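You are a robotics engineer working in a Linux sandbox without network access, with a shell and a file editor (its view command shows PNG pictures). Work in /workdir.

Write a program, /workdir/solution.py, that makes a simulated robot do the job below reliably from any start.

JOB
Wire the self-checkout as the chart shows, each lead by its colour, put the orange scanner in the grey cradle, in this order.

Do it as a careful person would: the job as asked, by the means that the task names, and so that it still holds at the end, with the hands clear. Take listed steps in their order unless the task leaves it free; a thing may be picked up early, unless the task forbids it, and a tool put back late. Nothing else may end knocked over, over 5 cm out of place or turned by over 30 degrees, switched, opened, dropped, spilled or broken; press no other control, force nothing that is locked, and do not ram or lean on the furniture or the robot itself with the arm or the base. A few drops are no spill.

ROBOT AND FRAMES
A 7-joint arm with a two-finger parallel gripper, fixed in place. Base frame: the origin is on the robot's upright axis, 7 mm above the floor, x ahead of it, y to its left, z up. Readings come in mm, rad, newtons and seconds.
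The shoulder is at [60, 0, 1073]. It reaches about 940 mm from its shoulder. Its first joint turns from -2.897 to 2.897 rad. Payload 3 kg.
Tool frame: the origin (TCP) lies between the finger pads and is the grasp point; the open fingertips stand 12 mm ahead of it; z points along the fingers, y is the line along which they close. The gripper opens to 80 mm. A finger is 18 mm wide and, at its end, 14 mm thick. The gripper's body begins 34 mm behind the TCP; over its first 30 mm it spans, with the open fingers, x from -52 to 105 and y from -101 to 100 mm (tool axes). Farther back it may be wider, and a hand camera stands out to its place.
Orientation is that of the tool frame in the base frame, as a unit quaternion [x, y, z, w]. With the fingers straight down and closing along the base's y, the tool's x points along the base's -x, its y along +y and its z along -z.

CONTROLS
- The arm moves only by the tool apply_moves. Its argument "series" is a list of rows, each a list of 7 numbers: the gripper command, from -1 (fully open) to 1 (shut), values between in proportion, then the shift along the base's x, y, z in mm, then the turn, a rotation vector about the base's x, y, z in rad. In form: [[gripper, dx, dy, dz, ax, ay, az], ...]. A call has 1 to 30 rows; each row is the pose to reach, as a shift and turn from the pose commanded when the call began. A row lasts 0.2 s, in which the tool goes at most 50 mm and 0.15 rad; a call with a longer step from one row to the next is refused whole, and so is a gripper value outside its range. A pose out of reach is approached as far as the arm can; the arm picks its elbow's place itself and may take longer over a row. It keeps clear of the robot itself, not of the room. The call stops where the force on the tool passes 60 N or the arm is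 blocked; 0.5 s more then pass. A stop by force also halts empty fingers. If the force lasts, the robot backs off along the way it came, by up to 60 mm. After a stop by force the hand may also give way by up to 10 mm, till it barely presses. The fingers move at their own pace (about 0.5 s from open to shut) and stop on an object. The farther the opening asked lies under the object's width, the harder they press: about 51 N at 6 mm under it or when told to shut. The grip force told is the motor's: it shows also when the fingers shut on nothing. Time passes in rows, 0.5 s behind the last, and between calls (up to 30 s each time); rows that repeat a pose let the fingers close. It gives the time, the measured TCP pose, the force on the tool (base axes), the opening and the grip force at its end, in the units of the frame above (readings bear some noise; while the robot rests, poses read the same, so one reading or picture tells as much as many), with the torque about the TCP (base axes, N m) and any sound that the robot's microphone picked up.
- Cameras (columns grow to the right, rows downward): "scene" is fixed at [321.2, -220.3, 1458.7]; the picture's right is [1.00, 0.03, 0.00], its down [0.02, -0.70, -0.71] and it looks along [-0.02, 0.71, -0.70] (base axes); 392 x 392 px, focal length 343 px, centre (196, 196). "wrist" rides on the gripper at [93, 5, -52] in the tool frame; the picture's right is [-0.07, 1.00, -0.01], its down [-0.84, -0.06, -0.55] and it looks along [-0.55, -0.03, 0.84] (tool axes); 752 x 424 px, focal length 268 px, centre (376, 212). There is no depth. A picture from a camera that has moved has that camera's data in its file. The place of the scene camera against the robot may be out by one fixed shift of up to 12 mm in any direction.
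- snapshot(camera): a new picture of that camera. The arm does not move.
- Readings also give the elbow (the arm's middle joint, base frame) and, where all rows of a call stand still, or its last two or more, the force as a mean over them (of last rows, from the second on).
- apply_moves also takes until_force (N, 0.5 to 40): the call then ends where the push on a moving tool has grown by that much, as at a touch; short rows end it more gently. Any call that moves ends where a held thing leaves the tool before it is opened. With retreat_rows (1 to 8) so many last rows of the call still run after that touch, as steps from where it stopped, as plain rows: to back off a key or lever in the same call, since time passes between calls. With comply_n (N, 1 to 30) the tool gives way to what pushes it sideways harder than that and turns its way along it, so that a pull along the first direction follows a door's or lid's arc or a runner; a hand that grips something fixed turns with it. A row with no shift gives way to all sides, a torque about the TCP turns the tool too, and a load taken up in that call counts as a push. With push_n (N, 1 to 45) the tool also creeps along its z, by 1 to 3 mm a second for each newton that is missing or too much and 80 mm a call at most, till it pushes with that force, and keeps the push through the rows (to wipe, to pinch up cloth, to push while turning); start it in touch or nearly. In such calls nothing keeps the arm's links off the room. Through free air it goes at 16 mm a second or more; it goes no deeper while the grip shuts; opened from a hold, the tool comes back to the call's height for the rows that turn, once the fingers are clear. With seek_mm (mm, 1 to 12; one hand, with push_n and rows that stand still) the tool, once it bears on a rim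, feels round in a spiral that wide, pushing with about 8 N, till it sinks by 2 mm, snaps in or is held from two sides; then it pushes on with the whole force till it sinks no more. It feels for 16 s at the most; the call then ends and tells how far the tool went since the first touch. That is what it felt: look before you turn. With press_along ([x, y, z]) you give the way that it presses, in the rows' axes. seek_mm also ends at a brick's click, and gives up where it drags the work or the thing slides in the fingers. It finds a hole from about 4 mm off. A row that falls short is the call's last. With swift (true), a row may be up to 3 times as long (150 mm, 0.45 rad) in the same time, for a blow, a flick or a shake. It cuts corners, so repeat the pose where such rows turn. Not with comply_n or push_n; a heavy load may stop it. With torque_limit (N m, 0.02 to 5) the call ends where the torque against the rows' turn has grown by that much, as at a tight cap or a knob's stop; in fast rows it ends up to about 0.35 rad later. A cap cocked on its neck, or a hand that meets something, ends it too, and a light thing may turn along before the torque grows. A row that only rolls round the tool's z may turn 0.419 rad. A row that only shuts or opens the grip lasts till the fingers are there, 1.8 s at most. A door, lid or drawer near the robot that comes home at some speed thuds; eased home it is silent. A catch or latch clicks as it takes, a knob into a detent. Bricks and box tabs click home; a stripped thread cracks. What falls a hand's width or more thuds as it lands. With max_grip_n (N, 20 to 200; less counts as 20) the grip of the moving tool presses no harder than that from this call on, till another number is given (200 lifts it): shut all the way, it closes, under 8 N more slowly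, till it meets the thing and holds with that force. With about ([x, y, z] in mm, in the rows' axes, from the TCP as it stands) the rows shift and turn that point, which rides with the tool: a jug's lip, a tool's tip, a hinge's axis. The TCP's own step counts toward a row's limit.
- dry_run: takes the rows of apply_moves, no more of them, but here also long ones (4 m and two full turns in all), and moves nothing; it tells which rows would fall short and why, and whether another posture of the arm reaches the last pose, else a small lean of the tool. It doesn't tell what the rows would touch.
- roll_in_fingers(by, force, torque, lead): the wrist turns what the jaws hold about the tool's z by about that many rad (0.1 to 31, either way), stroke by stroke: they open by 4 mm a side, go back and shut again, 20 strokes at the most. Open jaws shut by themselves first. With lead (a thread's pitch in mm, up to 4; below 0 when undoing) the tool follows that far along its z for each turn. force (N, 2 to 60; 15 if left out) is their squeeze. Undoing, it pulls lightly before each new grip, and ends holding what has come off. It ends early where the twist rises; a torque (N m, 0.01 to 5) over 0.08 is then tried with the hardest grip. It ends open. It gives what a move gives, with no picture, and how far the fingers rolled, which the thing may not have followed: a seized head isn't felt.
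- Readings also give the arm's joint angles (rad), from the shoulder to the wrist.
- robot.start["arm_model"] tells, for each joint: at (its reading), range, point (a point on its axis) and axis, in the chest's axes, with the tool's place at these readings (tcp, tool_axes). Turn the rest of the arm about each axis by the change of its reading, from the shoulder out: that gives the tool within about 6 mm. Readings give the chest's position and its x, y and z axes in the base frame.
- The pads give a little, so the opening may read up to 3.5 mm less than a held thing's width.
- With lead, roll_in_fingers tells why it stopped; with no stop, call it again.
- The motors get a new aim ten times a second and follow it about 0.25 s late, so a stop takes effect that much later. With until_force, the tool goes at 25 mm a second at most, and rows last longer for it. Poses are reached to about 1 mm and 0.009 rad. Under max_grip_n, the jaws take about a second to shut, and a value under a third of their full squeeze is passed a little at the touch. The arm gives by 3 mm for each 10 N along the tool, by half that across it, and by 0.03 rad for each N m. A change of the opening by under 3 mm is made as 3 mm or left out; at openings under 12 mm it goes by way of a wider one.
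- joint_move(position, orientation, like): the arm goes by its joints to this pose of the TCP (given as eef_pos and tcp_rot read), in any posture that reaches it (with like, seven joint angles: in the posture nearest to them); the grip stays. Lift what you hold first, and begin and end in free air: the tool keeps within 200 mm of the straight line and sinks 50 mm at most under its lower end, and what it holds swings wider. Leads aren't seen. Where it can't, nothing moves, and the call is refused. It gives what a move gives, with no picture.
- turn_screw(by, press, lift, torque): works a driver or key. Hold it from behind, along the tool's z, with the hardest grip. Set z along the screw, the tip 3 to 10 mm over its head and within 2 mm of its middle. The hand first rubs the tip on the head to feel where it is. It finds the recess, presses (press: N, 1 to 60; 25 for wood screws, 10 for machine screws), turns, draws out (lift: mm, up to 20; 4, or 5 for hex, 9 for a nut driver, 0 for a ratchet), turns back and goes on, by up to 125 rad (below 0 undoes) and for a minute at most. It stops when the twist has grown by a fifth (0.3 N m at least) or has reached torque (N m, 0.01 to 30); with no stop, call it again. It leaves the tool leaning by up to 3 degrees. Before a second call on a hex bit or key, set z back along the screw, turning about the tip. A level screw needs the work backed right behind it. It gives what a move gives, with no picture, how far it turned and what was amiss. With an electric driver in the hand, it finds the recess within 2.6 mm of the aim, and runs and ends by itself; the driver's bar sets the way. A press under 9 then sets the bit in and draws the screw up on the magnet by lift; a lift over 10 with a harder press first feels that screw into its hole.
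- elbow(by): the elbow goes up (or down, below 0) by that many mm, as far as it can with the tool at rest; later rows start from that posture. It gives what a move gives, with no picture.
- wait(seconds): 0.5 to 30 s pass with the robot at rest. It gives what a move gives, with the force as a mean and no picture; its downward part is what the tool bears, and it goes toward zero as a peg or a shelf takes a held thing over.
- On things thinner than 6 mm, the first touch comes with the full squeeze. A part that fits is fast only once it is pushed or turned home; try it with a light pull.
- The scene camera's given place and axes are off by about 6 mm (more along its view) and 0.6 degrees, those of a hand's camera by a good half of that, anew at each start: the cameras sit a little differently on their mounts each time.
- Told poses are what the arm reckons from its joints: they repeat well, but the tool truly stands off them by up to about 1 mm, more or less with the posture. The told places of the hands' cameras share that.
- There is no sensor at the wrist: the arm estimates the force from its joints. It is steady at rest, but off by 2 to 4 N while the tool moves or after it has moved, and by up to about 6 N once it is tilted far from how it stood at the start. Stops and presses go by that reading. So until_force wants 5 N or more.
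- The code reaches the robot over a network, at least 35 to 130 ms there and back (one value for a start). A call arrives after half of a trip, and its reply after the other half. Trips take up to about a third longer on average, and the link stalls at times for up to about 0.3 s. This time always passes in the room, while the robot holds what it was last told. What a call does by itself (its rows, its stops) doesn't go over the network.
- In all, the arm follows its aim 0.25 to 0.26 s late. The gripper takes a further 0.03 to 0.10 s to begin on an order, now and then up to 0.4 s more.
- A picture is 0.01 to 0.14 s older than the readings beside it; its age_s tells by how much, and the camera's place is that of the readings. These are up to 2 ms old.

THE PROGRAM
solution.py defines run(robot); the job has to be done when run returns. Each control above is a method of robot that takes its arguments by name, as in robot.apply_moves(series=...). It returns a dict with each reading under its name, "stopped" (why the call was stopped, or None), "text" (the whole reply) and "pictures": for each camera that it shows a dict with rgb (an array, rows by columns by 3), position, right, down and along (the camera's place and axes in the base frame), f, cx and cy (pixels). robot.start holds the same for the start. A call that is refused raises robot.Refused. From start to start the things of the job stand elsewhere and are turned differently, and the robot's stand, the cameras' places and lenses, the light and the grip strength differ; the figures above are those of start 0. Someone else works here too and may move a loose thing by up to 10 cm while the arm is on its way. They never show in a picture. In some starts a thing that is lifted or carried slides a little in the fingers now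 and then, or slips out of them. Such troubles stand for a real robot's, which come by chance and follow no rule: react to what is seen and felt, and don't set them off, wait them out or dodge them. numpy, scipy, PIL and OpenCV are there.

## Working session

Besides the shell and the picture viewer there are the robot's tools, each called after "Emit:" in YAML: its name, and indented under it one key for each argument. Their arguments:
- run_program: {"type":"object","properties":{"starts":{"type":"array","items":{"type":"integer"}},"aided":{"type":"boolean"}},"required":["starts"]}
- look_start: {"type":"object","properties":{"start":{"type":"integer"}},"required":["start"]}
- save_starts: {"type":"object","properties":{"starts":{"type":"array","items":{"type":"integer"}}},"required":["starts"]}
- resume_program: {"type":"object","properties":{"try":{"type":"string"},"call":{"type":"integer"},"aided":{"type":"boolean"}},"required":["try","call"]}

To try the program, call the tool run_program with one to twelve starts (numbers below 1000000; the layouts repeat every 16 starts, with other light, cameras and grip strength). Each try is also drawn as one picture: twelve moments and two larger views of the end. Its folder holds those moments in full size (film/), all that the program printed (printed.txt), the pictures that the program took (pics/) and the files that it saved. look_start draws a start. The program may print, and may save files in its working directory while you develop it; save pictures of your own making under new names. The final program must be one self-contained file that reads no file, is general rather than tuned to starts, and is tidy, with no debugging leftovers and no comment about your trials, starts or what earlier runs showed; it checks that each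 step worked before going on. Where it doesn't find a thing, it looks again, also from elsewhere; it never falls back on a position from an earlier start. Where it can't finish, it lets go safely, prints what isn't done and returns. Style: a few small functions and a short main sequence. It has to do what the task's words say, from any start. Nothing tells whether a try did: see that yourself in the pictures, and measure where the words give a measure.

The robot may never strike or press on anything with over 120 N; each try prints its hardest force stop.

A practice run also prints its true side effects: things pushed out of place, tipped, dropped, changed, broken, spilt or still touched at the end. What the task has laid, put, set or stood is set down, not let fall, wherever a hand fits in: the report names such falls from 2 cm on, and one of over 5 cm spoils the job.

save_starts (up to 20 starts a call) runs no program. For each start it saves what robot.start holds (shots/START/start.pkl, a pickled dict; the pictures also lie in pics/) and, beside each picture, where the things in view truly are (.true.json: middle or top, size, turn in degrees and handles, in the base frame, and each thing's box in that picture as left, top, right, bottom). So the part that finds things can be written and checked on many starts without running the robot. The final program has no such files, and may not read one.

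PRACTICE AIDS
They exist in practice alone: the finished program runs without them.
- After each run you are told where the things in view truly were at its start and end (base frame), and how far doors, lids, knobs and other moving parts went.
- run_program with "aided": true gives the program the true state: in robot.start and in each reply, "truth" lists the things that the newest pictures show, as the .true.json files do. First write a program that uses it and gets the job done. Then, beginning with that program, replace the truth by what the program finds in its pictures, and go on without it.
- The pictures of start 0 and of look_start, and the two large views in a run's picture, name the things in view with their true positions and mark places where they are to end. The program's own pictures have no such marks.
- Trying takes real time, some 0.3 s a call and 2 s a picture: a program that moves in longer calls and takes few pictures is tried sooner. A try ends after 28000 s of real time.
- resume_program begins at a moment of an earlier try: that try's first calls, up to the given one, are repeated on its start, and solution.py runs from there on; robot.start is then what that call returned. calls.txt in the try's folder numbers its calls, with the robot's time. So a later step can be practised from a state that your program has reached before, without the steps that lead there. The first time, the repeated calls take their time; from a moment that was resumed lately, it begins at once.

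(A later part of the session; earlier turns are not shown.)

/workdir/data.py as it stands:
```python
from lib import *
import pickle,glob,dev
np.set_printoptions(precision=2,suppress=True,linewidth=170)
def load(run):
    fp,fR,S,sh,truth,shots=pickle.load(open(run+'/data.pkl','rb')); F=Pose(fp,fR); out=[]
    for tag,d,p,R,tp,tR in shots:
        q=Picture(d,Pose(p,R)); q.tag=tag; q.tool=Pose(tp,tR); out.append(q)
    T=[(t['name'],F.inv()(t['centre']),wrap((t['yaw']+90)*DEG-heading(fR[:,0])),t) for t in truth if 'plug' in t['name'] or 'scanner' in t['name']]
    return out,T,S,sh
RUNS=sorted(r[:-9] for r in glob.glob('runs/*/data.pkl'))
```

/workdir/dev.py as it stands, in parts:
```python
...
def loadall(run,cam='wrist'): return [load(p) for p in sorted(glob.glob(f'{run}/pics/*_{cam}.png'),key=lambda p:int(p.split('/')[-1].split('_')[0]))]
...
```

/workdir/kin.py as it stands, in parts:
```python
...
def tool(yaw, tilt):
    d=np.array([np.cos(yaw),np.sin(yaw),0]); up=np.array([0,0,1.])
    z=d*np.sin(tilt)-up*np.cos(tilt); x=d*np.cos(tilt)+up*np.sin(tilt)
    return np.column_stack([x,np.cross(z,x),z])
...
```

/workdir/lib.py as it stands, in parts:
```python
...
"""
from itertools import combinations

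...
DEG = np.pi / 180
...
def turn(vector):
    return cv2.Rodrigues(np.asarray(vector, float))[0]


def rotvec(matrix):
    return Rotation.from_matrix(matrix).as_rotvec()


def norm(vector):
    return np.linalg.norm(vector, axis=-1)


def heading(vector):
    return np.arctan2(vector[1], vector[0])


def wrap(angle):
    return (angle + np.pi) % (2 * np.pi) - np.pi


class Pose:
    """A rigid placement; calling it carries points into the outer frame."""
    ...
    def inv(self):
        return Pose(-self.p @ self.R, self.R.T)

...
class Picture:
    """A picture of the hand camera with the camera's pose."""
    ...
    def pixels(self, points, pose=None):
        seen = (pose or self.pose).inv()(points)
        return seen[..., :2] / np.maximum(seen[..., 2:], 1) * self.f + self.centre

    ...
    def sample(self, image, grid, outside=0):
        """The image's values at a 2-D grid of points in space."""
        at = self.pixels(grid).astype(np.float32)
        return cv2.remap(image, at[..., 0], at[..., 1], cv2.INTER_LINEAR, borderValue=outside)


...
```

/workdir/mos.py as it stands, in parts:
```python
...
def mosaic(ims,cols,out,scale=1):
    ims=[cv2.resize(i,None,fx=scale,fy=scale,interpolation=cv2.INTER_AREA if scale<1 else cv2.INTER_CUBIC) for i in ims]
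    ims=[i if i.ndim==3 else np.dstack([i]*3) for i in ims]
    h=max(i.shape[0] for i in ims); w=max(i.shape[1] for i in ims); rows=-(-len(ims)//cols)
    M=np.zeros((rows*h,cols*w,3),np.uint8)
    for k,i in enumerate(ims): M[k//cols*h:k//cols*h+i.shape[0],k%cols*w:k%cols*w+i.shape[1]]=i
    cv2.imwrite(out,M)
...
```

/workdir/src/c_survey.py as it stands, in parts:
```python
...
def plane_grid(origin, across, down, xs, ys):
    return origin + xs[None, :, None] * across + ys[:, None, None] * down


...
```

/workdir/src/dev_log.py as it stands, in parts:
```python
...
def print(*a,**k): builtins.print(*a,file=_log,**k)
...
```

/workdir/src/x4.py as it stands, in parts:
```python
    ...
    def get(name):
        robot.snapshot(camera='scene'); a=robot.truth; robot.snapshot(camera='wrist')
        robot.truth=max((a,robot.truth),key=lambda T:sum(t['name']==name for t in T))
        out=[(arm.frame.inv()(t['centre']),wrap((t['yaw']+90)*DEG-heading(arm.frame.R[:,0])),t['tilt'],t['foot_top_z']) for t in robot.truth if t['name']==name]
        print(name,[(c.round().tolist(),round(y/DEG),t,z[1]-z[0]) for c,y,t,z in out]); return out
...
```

```bash
cd /workdir && cat > t8.py <<'EOF'
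from data import *
import json,os
rows=[];PL=[]
for s in sorted(map(int,os.listdir('shots')),key=lambda s:(s%16,s)):
    T=json.load(open(f'shots/{s}/pics/000_scene.true.json'))['things']+json.load(open(f'shots/{s}/pics/000_wrist.true.json'))['things']
    c=[t for t in T if 'cradle' in t['name']][0]; R=turn(c['yaw']*DEG*Z); F=Pose(c['top']-R@[-200,65.5,46],R).inv()
    t=[t for t in T if 'scanner' in t['name']][0]; p=F(t['centre']); a=(t['yaw']+90-c['yaw'])*DEG
    gap=-p[1]-22*abs(np.cos(a)); e=48*abs(np.sin(a))
    if gap-e<45: rows.append(f"{s}:x{p[0]:.0f} d{-p[1]:.0f} a{wrap(2*a)/2/DEG:.0f} gap{gap-e:.0f}..{gap+e:.0f}")
    if t['tilt']: print('tilted',s,t)
    seen=set()
    for t in T:
        if 'plug' in t['name'] and tuple(t['centre']) not in seen:
            seen.add(tuple(t['centre'])); PL.append((s,*F(t['centre']),t['foot_top_z'][1]-t['foot_top_z'][0]))
print('; '.join(rows)); PL=np.array(PL)
print(len(PL),np.histogram(-PL[:,2],[0,20,30,40,50,60,80,105,200,260,280,300,400]))
print('raised',PL[(PL[:,4]>15)|(PL[:,3]>8)].round().astype(int).tolist()); print(PL[:,1].min(),PL[:,1].max())
EOF
python3 t8.py
```

```text
1:x84 d46 a-17 gap11..39; 17:x84 d46 a-17 gap11..39; 49:x84 d46 a-17 gap11..39; 6:x40 d36 a18 gap1..30; 22:x39 d36 a18 gap1..30; 54:x39 d36 a18 gap1..30; 70:x39 d36 a18 gap1..30; 100006:x40 d36 a18 gap1..30; 7:x-199 d46 a-14 gap13..36; 23:x-199 d46 a-14 gap13..36; 55:x-199 d46 a-14 gap13..36; 71:x-199 d46 a-14 gap13..36; 9:x-70 d44 a3 gap20..25; 25:x-70 d44 a3 gap20..25; 57:x-70 d44 a3 gap20..25; 73:x-70 d44 a3 gap20..25; 15:x-13 d24 a-4 gap-1..5; 31:x-14 d25 a-4 gap-1..6; 47:x-14 d25 a-4 gap-1..6; 63:x-14 d25 a-4 gap-1..6; 79:x-14 d25 a-4 gap-1..6
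448 (array([  7,  11,   3,  21,  13,  45,  35, 149, 115,  42,   7,   0]), array([  0,  20,  30,  40,  50,  60,  80, 105, 200, 260, 280, 300, 400]))
raised [[1, -192, -232, 8, 19], [17, -191, -232, 8, 19], [49, -190, -231, 8, 19], [2, 163, -183, 7, 16], [18, 165, -183, 7, 17], [50, 167, -177, 7, 17], [6, 189, -74, 9, 22], [22, 189, -74, 9, 22], [54, 188, -74, 9, 22], [70, 185, -74, 9, 21], [100006, 187, -73, 9, 21]]
-252.05717159232285 256.5743038681872
```

```bash
cd /workdir && cat > src/d_see.py <<'EOF'
# ---------------------------------------------------------------- seeing plugs and the scanner

SCANNER = "orange"
LEADS = ("blue", "yellow", "red", "green")
# Things go by their colour: its range of hues (degrees) and its least strength, against the table.
HUES = {"blue": (95, 165, 0.28), "green": (195, 252, 0.33), "yellow": (260, 294, 0.55),
        "orange": (294, 334, 0.45), "red": (334, 385, 0.45)}
# Half the length, width and height of each body; x is the way a plug points.
HALF = {colour: np.array(half, float) for colour, half in {
    "red": (16, 9, 6), "yellow": (16, 9, 6), "green": (16, 9, 6), "blue": (16, 8.5, 7), "orange": (52, 22, 13)}.items()}
TIP = {"red": 9, "yellow": 9, "green": 9, "blue": 13, "orange": 0}
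MAP_CORNER = np.array([-650, -420, 6])
MAP = plane_grid(MAP_CORNER, X, Y, np.arange(1300.0), np.arange(420.0))


def chroma(rgb):
    """Hue and strength of colour as one complex number, whatever the brightness."""
    red, green, blue = cv2.split(np.log(cv2.GaussianBlur(np.float32(rgb), (0, 0), 0.8) + 12))
    return red - green + 1j * (blue - green)


def opened(mask, size):
    return cv2.morphologyEx(np.uint8(mask), cv2.MORPH_OPEN, cv2.getStructuringElement(cv2.MORPH_ELLIPSE, (size, size)))


def on_map(layer, points):
    cells = np.rint(np.asarray(points) - MAP_CORNER).astype(int)
    return layer[cells[..., 1].clip(0, layer.shape[0] - 1), cells[..., 0].clip(0, layer.shape[1] - 1)]


def lattice(xs, ys, zs):
    return np.array(list(product(xs, ys, zs)), float)


def lying(colour, place, yaw):
    return Pose([place[0], place[1], HALF[colour][2]], turn(yaw * Z))


class View:
    """A picture sorted into the things' colours."""

    def __init__(self, picture, table_tint):
        self.picture, tint = picture, chroma(picture.rgb) - table_tint
        self.masks = {
            colour: np.float32(np.clip(abs(tint) / least - 0.5, 0, 1) * ((np.angle(tint, True) - low) % 360 < high - low))
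            for colour, (low, high, least) in HUES.items()}

    def shows(self, colour, points):
        return self.picture.sample(self.masks[colour], points)

    def match(self, colour, places, axes):
        """How well the thing's outline fits the picture in each of many poses (1 at best)."""
        rounding = HALF[colour][2] / 12
        half, points, faces, lines = HALF[colour] - rounding, [], [], []
        for axis, a, b in product(range(3), (-1, 1), (-1, 1)):
            line, first, second = np.roll(np.eye(3), -axis, 0)
            for part in np.linspace(-0.7, 0.7, int(9 * half[axis] / half[0])):
                points.append((part * line + a * first + b * second) * half)
                faces.append((a * first, b * second))
                lines.append(line)
        rays = np.einsum("nji,nj->ni", axes, self.picture.pose.p - places)[:, None] - points
        outline = np.einsum("nki,kfi->nkf", rays, faces).prod(2) < 0
        out = np.cross(lines, rays)
        out *= (np.sign((out * np.sum(faces, 1)).sum(2)) / norm(out))[..., None]

        def shown(local):
            return self.shows(colour, local @ axes.transpose(0, 2, 1) + places[:, None])

        steps = np.mean([shown(points - by * out) - shown(points + by * out) for by in rounding * np.array([2, 6])], 0)
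        score = (steps * outline).sum(1) / outline.sum(1)
        if colour == SCANNER:
            return score
        tail, nose = (shown(lattice(end * np.array([19, 22, 25, 28]), [0], [0])).mean(1) for end in (-1, 1.2))
        body = shown(lattice([-10, -5, 0, 5, 10], [-3, 3], [0])).mean(1)
        return 0.75 * score + 0.25 * (tail - 0.5 * nose) + 0.5 * (body - 1)

    def fit(self, colour, pose, spread, rounds=9):
        """The best pose near the given one and its match; spread is along and about the thing's axes."""
        noise = np.random.default_rng(0)
        for scale in 0.68 ** np.arange(rounds):
            change = np.vstack([np.zeros(6), noise.normal(size=(60, 6)) * spread * scale])
            places, axes = pose(change[:, :3]), pose.R @ Rotation.from_rotvec(change[:, 3:]).as_matrix()
            scores = self.match(colour, places, axes)
            pose = Pose(places[scores.argmax()], axes[scores.argmax()])
        return pose, scores.max()

    def find(self, colour, region):
        """Poses of that colour's things that lie in a region of the map, the surest first."""
        half, found = HALF[colour], []
        mask = np.uint8((self.shows(colour, MAP + (half[2] - MAP_CORNER[2]) * Z) > 0.5) & region)
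        cover = cv2.blur(np.float32(mask), (int(2 * half[1]),) * 2)
        pitch = int(half[1] / 2)
        seeds = MAP[::pitch, ::pitch][cover[::pitch, ::pitch] > 0.6][:300] * [1, 1, 0] + half[2] * Z
        if not len(seeds):
            return []
        yaws = np.arange(0, 360, 15) * DEG
        scores = np.array([self.match(colour, seeds, np.tile(turn(yaw * Z), (len(seeds), 1, 1))) for yaw in yaws])
        spread = np.array([half[1] / 3, half[1] / 3, 0, 0, 0, 0.15])
        while scores.max() > 0.25 and len(found) < 8:
            way, seed = np.unravel_index(scores.argmax(), scores.shape)
            found.append(self.fit(colour, lying(colour, seeds[seed], yaws[way]), spread))
            scores[np.ix_(abs(wrap(yaws - yaws[way])) < 0.8, norm(seeds - seeds[seed]) < 1.3 * half[1])] = 0
        kept = []
        for pose, score in sorted(found, key=lambda item: -item[1]):
            if score > 0.42 and all(norm(pose.p - other.p) > 1.7 * half[1] for other in kept):
                pose.score = score  # DEV
                kept.append(pose)
        return kept


EOF
sed -i 's/^from itertools import combinations/from itertools import combinations, product/' src/a_base.py
cat src/a_base.py src/b_arm.py src/c_survey.py src/d_see.py > lib.py
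cat > t9.py <<'EOF'
from data import *
import time
for r in RUNS:
    P,T,S,sh=load(r); p=[q for q in P if q.tag=='over'][0]
    c=chroma(p.rgb); g=plane_grid(np.zeros(3),X,Y,np.arange(-300,300,5.),np.arange(-250,-50,5.)); tint=np.median(p.sample(c.real.copy(),g))+1j*np.median(p.sample(c.imag.copy(),g))
    off=opened(p.sample(abs(c-tint),MAP*[1,1,0])>.3,25)&(MAP[...,1]<-270)
    cols=off.any(0); ys=(off*np.arange(420)[:,None]).max(0)[cols]-420; xs=MAP[0,cols,0]
    from scipy.stats import theilslopes
    a,b=theilslopes(ys,xs,method='joint')[:2]; reg=MAP[...,1]>a*MAP[...,0]+b+6
    def rep(v,col,ts):
        F=v.find(col,reg); out=[]
        for _,c,y,t in ts:
            f=min(F,key=lambda f:norm(f.p-c),default=None)
            if f is None or norm(f.p-c)>12: out.append('MISS'); continue
            e=f.inv()(c); da=wrap(heading(f.R[:,0])-y); da=wrap(2*da)/2 if col=='orange' else da
            e[0]+={'blue':-1.5,'orange':0}.get(col,.5)
            out.append(f'{e[0]:.0f},{e[1]:.0f},{da/DEG:.0f}/{f.score*100:.0f}')
        allc=[t[1] for t in T if t[0].startswith(col)]
        out+=[f'EXTRA{f.p[:2].round()}/{f.score*100:.0f}' for f in F if min(norm(f.p-c) for c in allc)>12]
        return col[0]+':'+' '.join(out)
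    t0=time.time(); v=View(p,tint)
    print(r[-2:],f'{a:.2f} {b:.0f}',*[rep(v,col,[t for t in T if t[0].startswith(col)]) for col in HUES],f'{time.time()-t0:.1f}s')
    print('    ',*[rep(View(q,tint),t[0].split()[0],[t]) for q,t in zip(P[-9:],T)])
EOF
python3 t9.py
```

```text
32 0.00 -306 b:2,-1,-0/89 2,-1,0/83 g:2,1,1/86 1,1,-1/91 y:6,0,-0/80 1,-0,-0/86 o:-1,0,0/95 r:1,-1,-1/88 4,-1,-0/81 0.8s
     r:-0,-0,-1/94 r:0,-0,-1/93 y:4,-0,0/88 y:4,-0,-0/87 g:3,0,-1/89 g:4,1,-0/89 b:-0,-1,-1/95 b:-0,-0,-0/93 o:6,-0,0/95
33 0.00 -305 b:0,-0,-0/86 0,0,0/88 g:0,-1,1/87 0,1,5/71 y:0,-1,-1/87 0,-2,-1/89 o:-1,1,1/84 r:2,1,-0/86 2,1,1/82 0.9s
     r:0,1,-1/92 r:-1,1,0/91 y:3,-1,-0/89 y:3,-1,0/91 g:4,-1,1/86 g:4,-0,0/82 b:0,0,-1/94 b:0,0,0/94 o:-5,1,-0/94 EXTRA[120. -59.]/52
34 -0.00 -306 b:MISS 4,-1,-1/82 g:-2,1,-0/89 -1,2,1/87 y:2,1,1/81 1,1,1/86 o:1,-0,-0/100 r:-1,-3,-1/85 2,-2,-1/86 0.8s
     r:-0,-0,-0/92 r:-0,0,-0/93 y:4,0,-0/90 y:4,-0,1/84 g:3,-1,-0/90 g:4,-0,-1/90 b:-1,0,-1/94 b:-0,0,-0/95 o:-3,0,0/95
36 0.00 -306 b:0,1,-0/81 1,2,2/90 g:2,0,-1/85 6,-1,0/79 y:4,-1,-1/86 4,-1,1/84 o:-2,-0,1/100 r:0,1,-0/86 5,0,-0/78 0.9s
     r:0,1,-1/91 r:0,1,-0/92 y:5,-1,-0/88 y:5,-1,1/90 g:6,-2,0/88 g:4,-1,-1/85 b:0,1,1/91 b:6,0,2/81 o:4,-1,-0/95
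38 0.00 -305 b:3,-1,6/63 1,-1,-0/82 g:1,-0,0/90 0,-0,1/88 y:1,-0,-1/90 3,-1,-0/86 o:-1,1,1/94 r:1,-0,-0/91 1,0,2/87 0.8s
     r:0,0,-0/95 r:1,0,0/95 y:3,0,-1/91 y:3,-1,-1/91 g:4,-1,0/91 g:3,-1,0/90 b:-1,-1,-1/76 b:0,0,0/85 o:-6,-1,1/66
39 0.00 -306 b:2,-1,0/84 1,-0,-2/86 g:1,1,1/88 4,-0,0/81 y:-1,0,1/82 -1,0,-0/81 o:-4,-1,1/93 r:-1,-1,-1/87 -0,-0,0/87 0.9s
     r:-1,-1,-1/93 r:-0,-0,-1/94 y:4,0,-0/90 y:4,0,0/90 g:3,1,-0/89 g:4,0,-0/91 b:0,-2,1/90 b:-0,-0,-1/93 o:4,0,-1/94 EXTRA[-163.  -55.]/56
41 0.00 -305 b:1,-0,1/89 0,-0,-0/91 g:0,-0,0/87 1,0,2/87 y:1,0,1/88 2,0,1/88 o:-3,-1,0/87 r:1,0,-2/88 0,0,0/88 0.9s
     r:0,0,0/94 r:1,0,1/94 y:4,0,-1/92 y:2,0,0/93 g:4,0,-0/91 g:4,-0,0/90 b:1,-1,-0/95 b:0,-0,-2/94 o:-5,0,0/95
42 0.00 -305 b:2,1,-2/88 2,1,-1/88 g:4,-1,-0/80 6,-0,-1/76 y:2,-1,-0/80 2,-1,-0/82 o:-1,-1,2/100 r:0,0,-2/78 1,0,-1/79 0.8s
     r:1,0,0/90 r:1,0,0/87 y:2,-1,-0/90 y:3,-1,-1/88 g:3,-1,-0/89 g:3,-0,-1/89 b:1,0,0/93 b:1,1,0/92 o:-5,-0,-1/95
43 0.00 -306 b:-0,1,0/85 -0,1,-2/86 g:2,2,3/84 2,1,1/87 y:3,-1,-0/79 2,-1,1/86 o:-0,-1,1/95 r:2,-0,1/80 3,0,0/80 0.9s
     r:-0,0,0/91 r:-0,1,1/93 y:4,-0,0/88 y:5,-1,1/88 g:4,1,0/89 g:5,0,1/88 b:0,1,-0/94 b:-0,1,-1/92 o:5,-1,-0/95 EXTRA[  -6. -262.]/48
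45 0.00 -305 b:2,-0,0/87 0,-1,2/90 g:3,1,-0/87 2,1,0/85 y:4,1,-2/76 4,1,0/81 o:-3,-0,0/100 r:0,-1,1/86 -1,-1,-0/87 0.8s
     r:0,-0,-0/94 r:-1,-0,-0/94 y:3,-0,-0/90 y:4,1,-0/89 g:4,0,-1/90 g:4,-0,-0/91 b:-0,-0,1/95 b:0,-1,0/94 o:6,-0,-0/95
46 0.00 -306 b:7,0,-0/80 4,0,-1/86 g:0,1,1/83 -1,1,0/84 y:3,-0,-0/82 1,0,1/88 o:0,-1,-1/95 r:5,1,0/79 4,-0,1/79 0.9s
     r:5,1,0/79 r:1,-0,-0/91 y:3,-1,-8/71 y:1,0,-0/93 g:MISS g:3,0,-0/89 b:-0,-0,0/93 b:-0,-0,0/93 o:-4,0,0/95 EXTRA[  23. -164.]/55
```

```bash
cd /workdir && python3 - <<'EOF'
s=open('src/d_see.py').read()
s=s.replace("rounding = HALF[colour][2] / 12","rounding = 7 if colour == SCANNER else 2")
s=s.replace("""                lines.append(line)
""","""                lines.append(line)
                if (axis, a, b) == (1, -1, 1):  # the metal tip or the window hides the lower front edge
                    points[-1][2] = half[2] - 2
""")
s=s.replace("steps = np.mean([shown(points - by * out) - shown(points + by * out) for by in rounding * np.array([2, 6])], 0)","steps = np.mean([shown(points + (rounding - by) * out) - shown(points + (rounding + by) * out) for by in (1, 3)], 0)")
open('src/d_see.py','w').write(s)
EOF
cat src/a_base.py src/b_arm.py src/c_survey.py src/d_see.py > lib.py; python3 t9.py | cut -c1-190 | sed -n '1,2p;5,10p;21,22p'
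cat > t6.py <<'EOF'
from data import *
def g(s,tag,k=0): return [q for q in load(f'runs/007_start{s}')[0] if q.tag==tag][k].rgb[...,::-1]
dev.mosaic([g(46,'green plug',0),g(46,'yellow plug',0),g(34,'over'),g(36,'blue plug',1)],2,'v/a.png',1)
EOF
python3 t6.py
```

```text
32 0.00 -306 b:1,-1,0/89 0,-1,-0/89 g:1,1,-0/92 0,1,-0/92 y:2,0,0/88 1,-0,-0/90 o:-1,0,0/94 r:0,-1,-1/88 2,-1,-1/88 0.8s
     r:0,-0,1/95 r:0,-0,-1/95 y:1,-0,1/95 y:1,-0,2/94 g:0,0,2/95 g:1,1,2/94 b:0,-1,0/94 b:0,-0,1/94 o:1,0,-0/96
34 -0.00 -306 b:MISS 3,-1,-1/84 g:-2,1,-1/88 -0,2,1/88 y:0,1,1/84 0,1,-0/85 o:-1,1,-0/97 r:-1,-3,-2/86 1,-2,-2/86 0.8s
     r:0,-0,0/94 r:0,0,-1/95 y:1,1,3/92 y:1,0,1/87 g:0,-1,0/95 g:1,-0,1/93 b:-0,0,-1/95 b:0,0,-1/95 o:-2,0,0/95
36 0.00 -306 b:1,1,-2/85 1,1,0/89 g:2,0,1/89 3,-1,-0/88 y:2,-1,-1/88 3,-1,0/90 o:-0,-1,0/97 r:-1,1,-1/87 1,0,0/86 0.9s
     r:1,1,-0/94 r:1,1,0/95 y:3,-2,-1/92 y:2,-2,-1/93 g:3,-2,1/93 g:1,-1,-2/93 b:1,1,0/94 b:2,0,0/91 o:-1,0,-0/85
38 0.00 -305 b:0,-1,1/61 1,-1,1/85 EXTRA[203. -79.]/58 g:1,-0,-0/89 0,-0,1/89 y:0,-0,-2/89 1,-1,-1/91 o:0,2,0/80 r:-0,-0,1/91 1,-0,1/91 0.9s
     r:1,0,-0/95 r:1,0,-0/95 y:1,1,-0/94 y:1,-1,-2/93 g:1,-0,2/94 g:1,-1,2/94 b:-0,-0,-1/78 EXTRA[201. -71.]/43 b:0,-0,2/85 o:MISS
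46 0.00 -306 b:2,0,0/86 2,0,1/89 g:0,1,0/84 -1,1,1/86 y:2,-0,-1/85 1,0,0/90 o:-0,-0,-0/91 r:2,1,1/85 3,-0,0/85 0.8s
     r:2,1,1/85 r:1,-1,-1/92 y:3,-2,1/77 y:1,0,1/94 g:MISS g:1,0,0/94 b:-0,-0,-1/94 b:0,-0,-0/94 o:-3,-0,0/88
```

View /workdir/v/a.png

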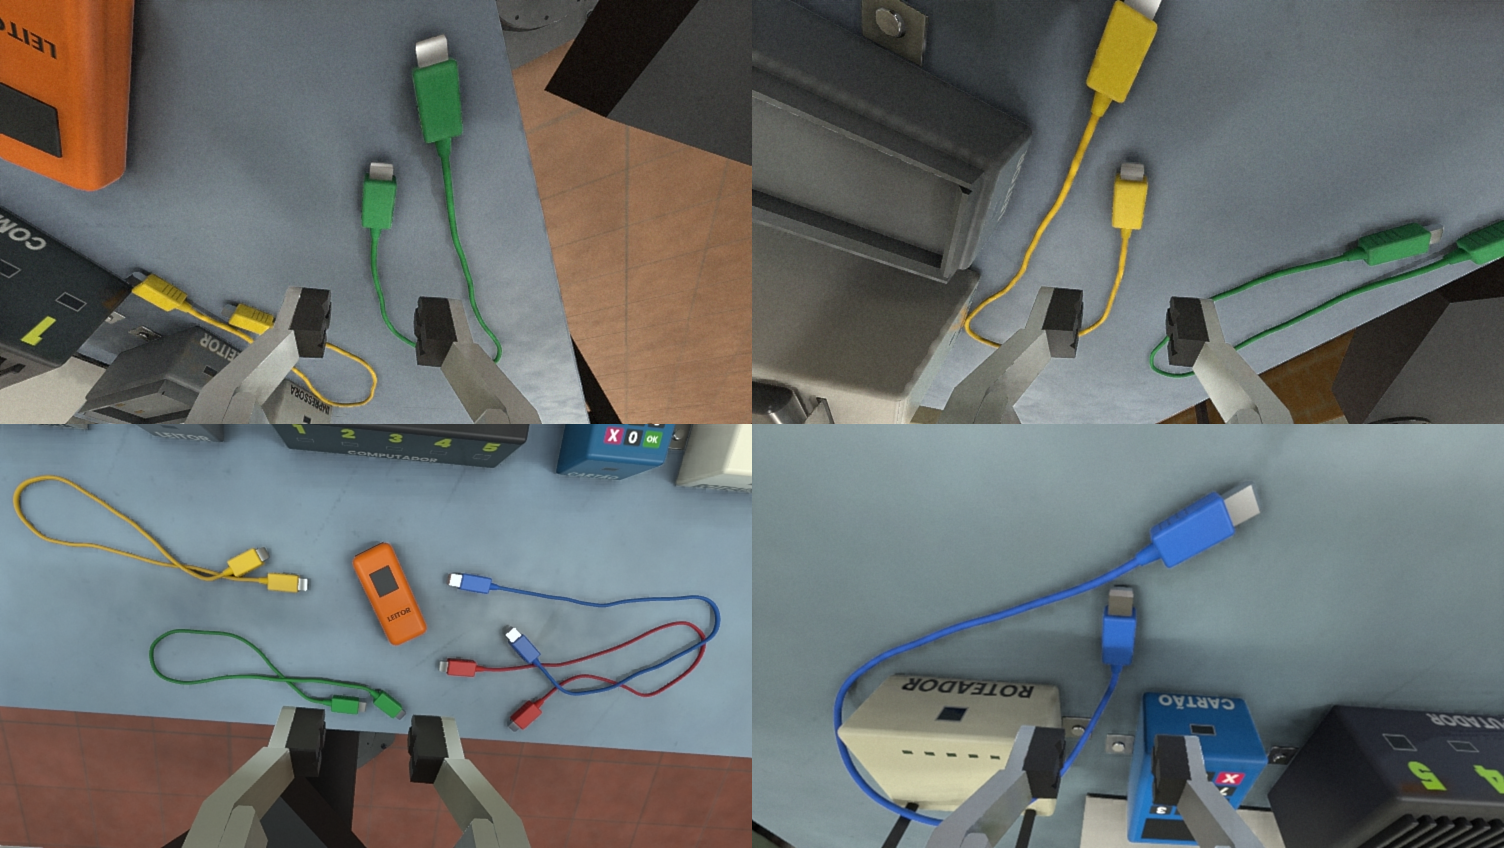

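```bash
cd /workdir && cat >> data.py <<'EOF'
def tint_of(P):
    p=[q for q in P if q.tag=='over'][0]; c=chroma(p.rgb); g=plane_grid(np.zeros(3),X,Y,np.arange(-300,300,5.),np.arange(-250,-50,5.)); return np.median(p.sample(c.real.copy(),g))+1j*np.median(p.sample(c.imag.copy(),g))
def box(im,p,pose,half,c):
    h=cv2.convexHull(np.float32(p.pixels(pose(lattice(*[(-a,a) for a in half]))))); cv2.polylines(im,[np.int32(h*8)],True,c,1,cv2.LINE_AA,3)
EOF
cat > t6.py <<'EOF'
from data import *
ims=[]
for s,i in ((46,4),(38,8)):
    P,T,S,sh=load(f'runs/007_start{s}'); p=P[-9:][i]; t=T[i]; col=t[0].split()[0]; v=View(p,tint_of(P)); im=p.rgb[...,::-1].copy()
    box(im,p,lying(col,t[1],t[2]),HALF[col],(255,255,255))
    for f in v.find(col,MAP[...,1]>-300): box(im,p,f,HALF[col],(0,0,255)); print(f.p,f.score,t[1],p.tool.p)
    ims+=[im,np.uint8(v.masks[col]*255)]
dev.mosaic(ims,2,'v/a.png',1)
EOF
python3 t6.py
```

```text
[-118.93 -220.74    6.  ] 0.9331229209899903 [ -83.6  -270.24    5.84] [-115.18  -21.15   84.74]
```

View /workdir/v/a.png

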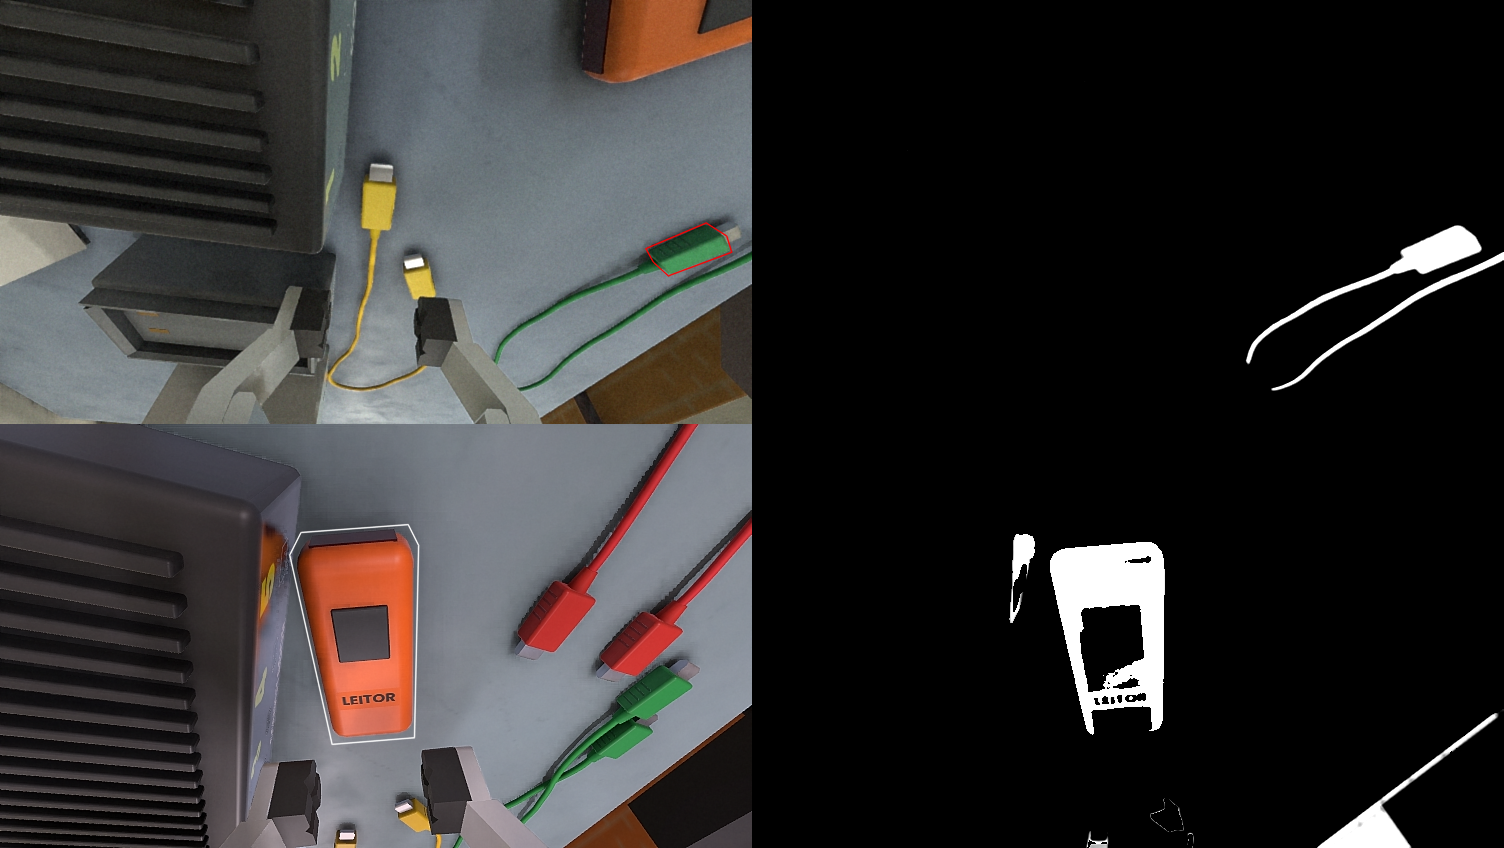

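```bash
cd /workdir && cat > t10.py <<'EOF'
from data import *
for r in RUNS:
    P,T,S,sh=load(r); p=[q for q in P if q.tag=='over'][0]
    g=plane_grid(np.zeros(3),X,Y,np.arange(-300,300,5.),np.arange(-250,-50,5.)); tb=np.median(p.sample(p.rgb,g),(0,1))
    px={c:[] for c in HUES}; tab=[]
    for q in P[3:]:
        f=cv2.GaussianBlur(np.float32(q.rgb),(0,0),.8)
        for n,c,y,t in T:
            col=n.split()[0]
            if q.tag!='over' and norm((q.tool.p-c)[:2])>5: continue
            L=lattice(np.linspace(-9,9,7),[-4,0,4],[5]) if col!='orange' else lattice(np.linspace(-40,40,15),[-15,15],[12])
            px[col].append(q.sample(f,lying(col,c,y)(L)[None])[0])
    def lin(v): v=v/(tb/tb.mean())**.5; return (v[...,0]-v[...,1]+1j*(v[...,2]-v[...,1]))/(v.mean(-1)+15)
    out=[]
    for col in HUES:
        v=np.vstack(px[col]); v=v[v.sum(1)>0]; a=lin(v); h=(np.angle(a,True)-60)%360+60
        out.append(f'{col[0]} {np.percentile(h,[3,50,97]).astype(int)} {np.percentile(abs(a-lin(tb)),[5,50]).round(1)}')
    t=p.sample(cv2.GaussianBlur(np.float32(p.rgb),(0,0),.8),g)
    print(r[-2:],*out,np.percentile(abs(lin(t)-lin(tb)),70).round(2))
EOF
python3 t10.py
```

```text
32 b [116 118 121] [0.6 0.6] g [223 225 226] [0.8 0.9] y [285 287 288] [0.9 1. ] o [325 327 331] [1. 1.] r [351 352 353] [0.9 1.2] 0.02
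33 b [115 119 121] [0.5 0.5] g [225 226 227] [0.9 1. ] y [297 299 300] [0.8 0.8] o [338 340 344] [0.8 1. ] r [359 360 360] [0.9 1. ] 0.02
34 b [113 118 121] [0.3 0.5] g [219 220 222] [0.7 1. ] y [288 289 290] [0.7 0.8] o [325 328 330] [0.9 1. ] r [356 357 358] [0.9 1. ] 0.03
36 b [116 118 121] [0.5 0.6] g [220 221 223] [0.6 0.8] y [287 290 294] [0.7 0.8] o [330 333 336] [0.7 0.8] r [357 358 359] [0.8 1. ] 0.02
38 b [111 112 114] [0.6 0.7] g [219 220 221] [0.7 0.8] y [290 294 297] [0.7 0.8] o [334 340 344] [0.8 0.9] r [358 358 358] [0.9 1. ] 0.02
39 b [104 109 114] [0.4 0.6] g [219 222 223] [0.6 0.7] y [282 284 286] [0.8 1. ] o [323 325 327] [0.9 1. ] r [348 350 351] [0.9 1.1] 0.07
41 b [110 114 117] [0.4 0.6] g [224 225 227] [0.7 0.9] y [289 291 292] [0.9 0.9] o [333 335 337] [0.8 0.9] r [351 353 355] [0.9 1.1] 0.04
42 b [110 113 117] [0.5 0.6] g [222 224 225] [0.6 0.7] y [291 292 293] [0.8 0.8] o [333 334 338] [0.9 1.1] r [354 355 356] [0.9 1. ] 0.02
43 b [122 123 126] [0.4 0.5] g [223 224 225] [0.6 0.7] y [288 290 291] [0.7 0.8] o [327 330 331] [0.8 0.9] r [359 359 360] [0.7 0.9] 0.02
45 b [119 121 124] [0.5 0.6] g [223 224 226] [0.6 0.7] y [275 277 290] [0.6 0.7] o [323 330 335] [0.7 0.9] r [354 356 357] [0.9 1. ] 0.03
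46 b [109 111 112] [0.5 0.6] g [218 218 219] [0.7 0.8] y [285 285 287] [0.7 0.8] o [328 330 333] [0.8 0.9] r [348 349 350] [0.9 1. ] 0.02
```

```bash
cd /workdir && cat > t6.py <<'EOF'
from data import *
fp,fR,S,sh,truth,shots=pickle.load(open('runs/007_start39/data.pkl','rb')); F=Pose(fp,fR)
P,T,S,sh=load('runs/007_start39')
fix=Pose([-1.61,-.78,2.64],turn(np.array([-.35,.06,-.27])*DEG))
A=[Picture(d,F.inv()@Pose(d['position'],turn(rotvec(dev.Rm(d))))@fix) for d in dev.loadall('runs/007_start39')]
B=[(-394,-296,0,130,0,84),(-390,-300,30,125,84,106),(-234,-166,0,130,0,56),(-103,103,0,130,0,64),(-95,95,8,122,64,68),(166,234,0,115,0,50),(290,400,0,85,0,46),(302,314,66,80,46,150),(376,388,66,80,46,150)]
ims=[]
for p in (A[5],A[6],A[10],A[11],A[9],A[1]):
    im=p.rgb[...,::-1].copy()
    for b in B:
        b=np.reshape(b,(3,2)); c=lattice(*b); px=p.pixels(c)
        if (p.pose.inv()(c)[:,2]<20).any(): continue
        for i,j in combinations(range(8),2):
            if bin(i^j).count('1')==1: cv2.line(im,tuple(np.int32(px[i]*8)),tuple(np.int32(px[j]*8)),(0,255,255),1,cv2.LINE_AA,3)
    ims.append(im[::-1,::-1])
dev.mosaic(ims,2,'v/a.png',1)
EOF
python3 t6.py
```

```text
(no output)
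```

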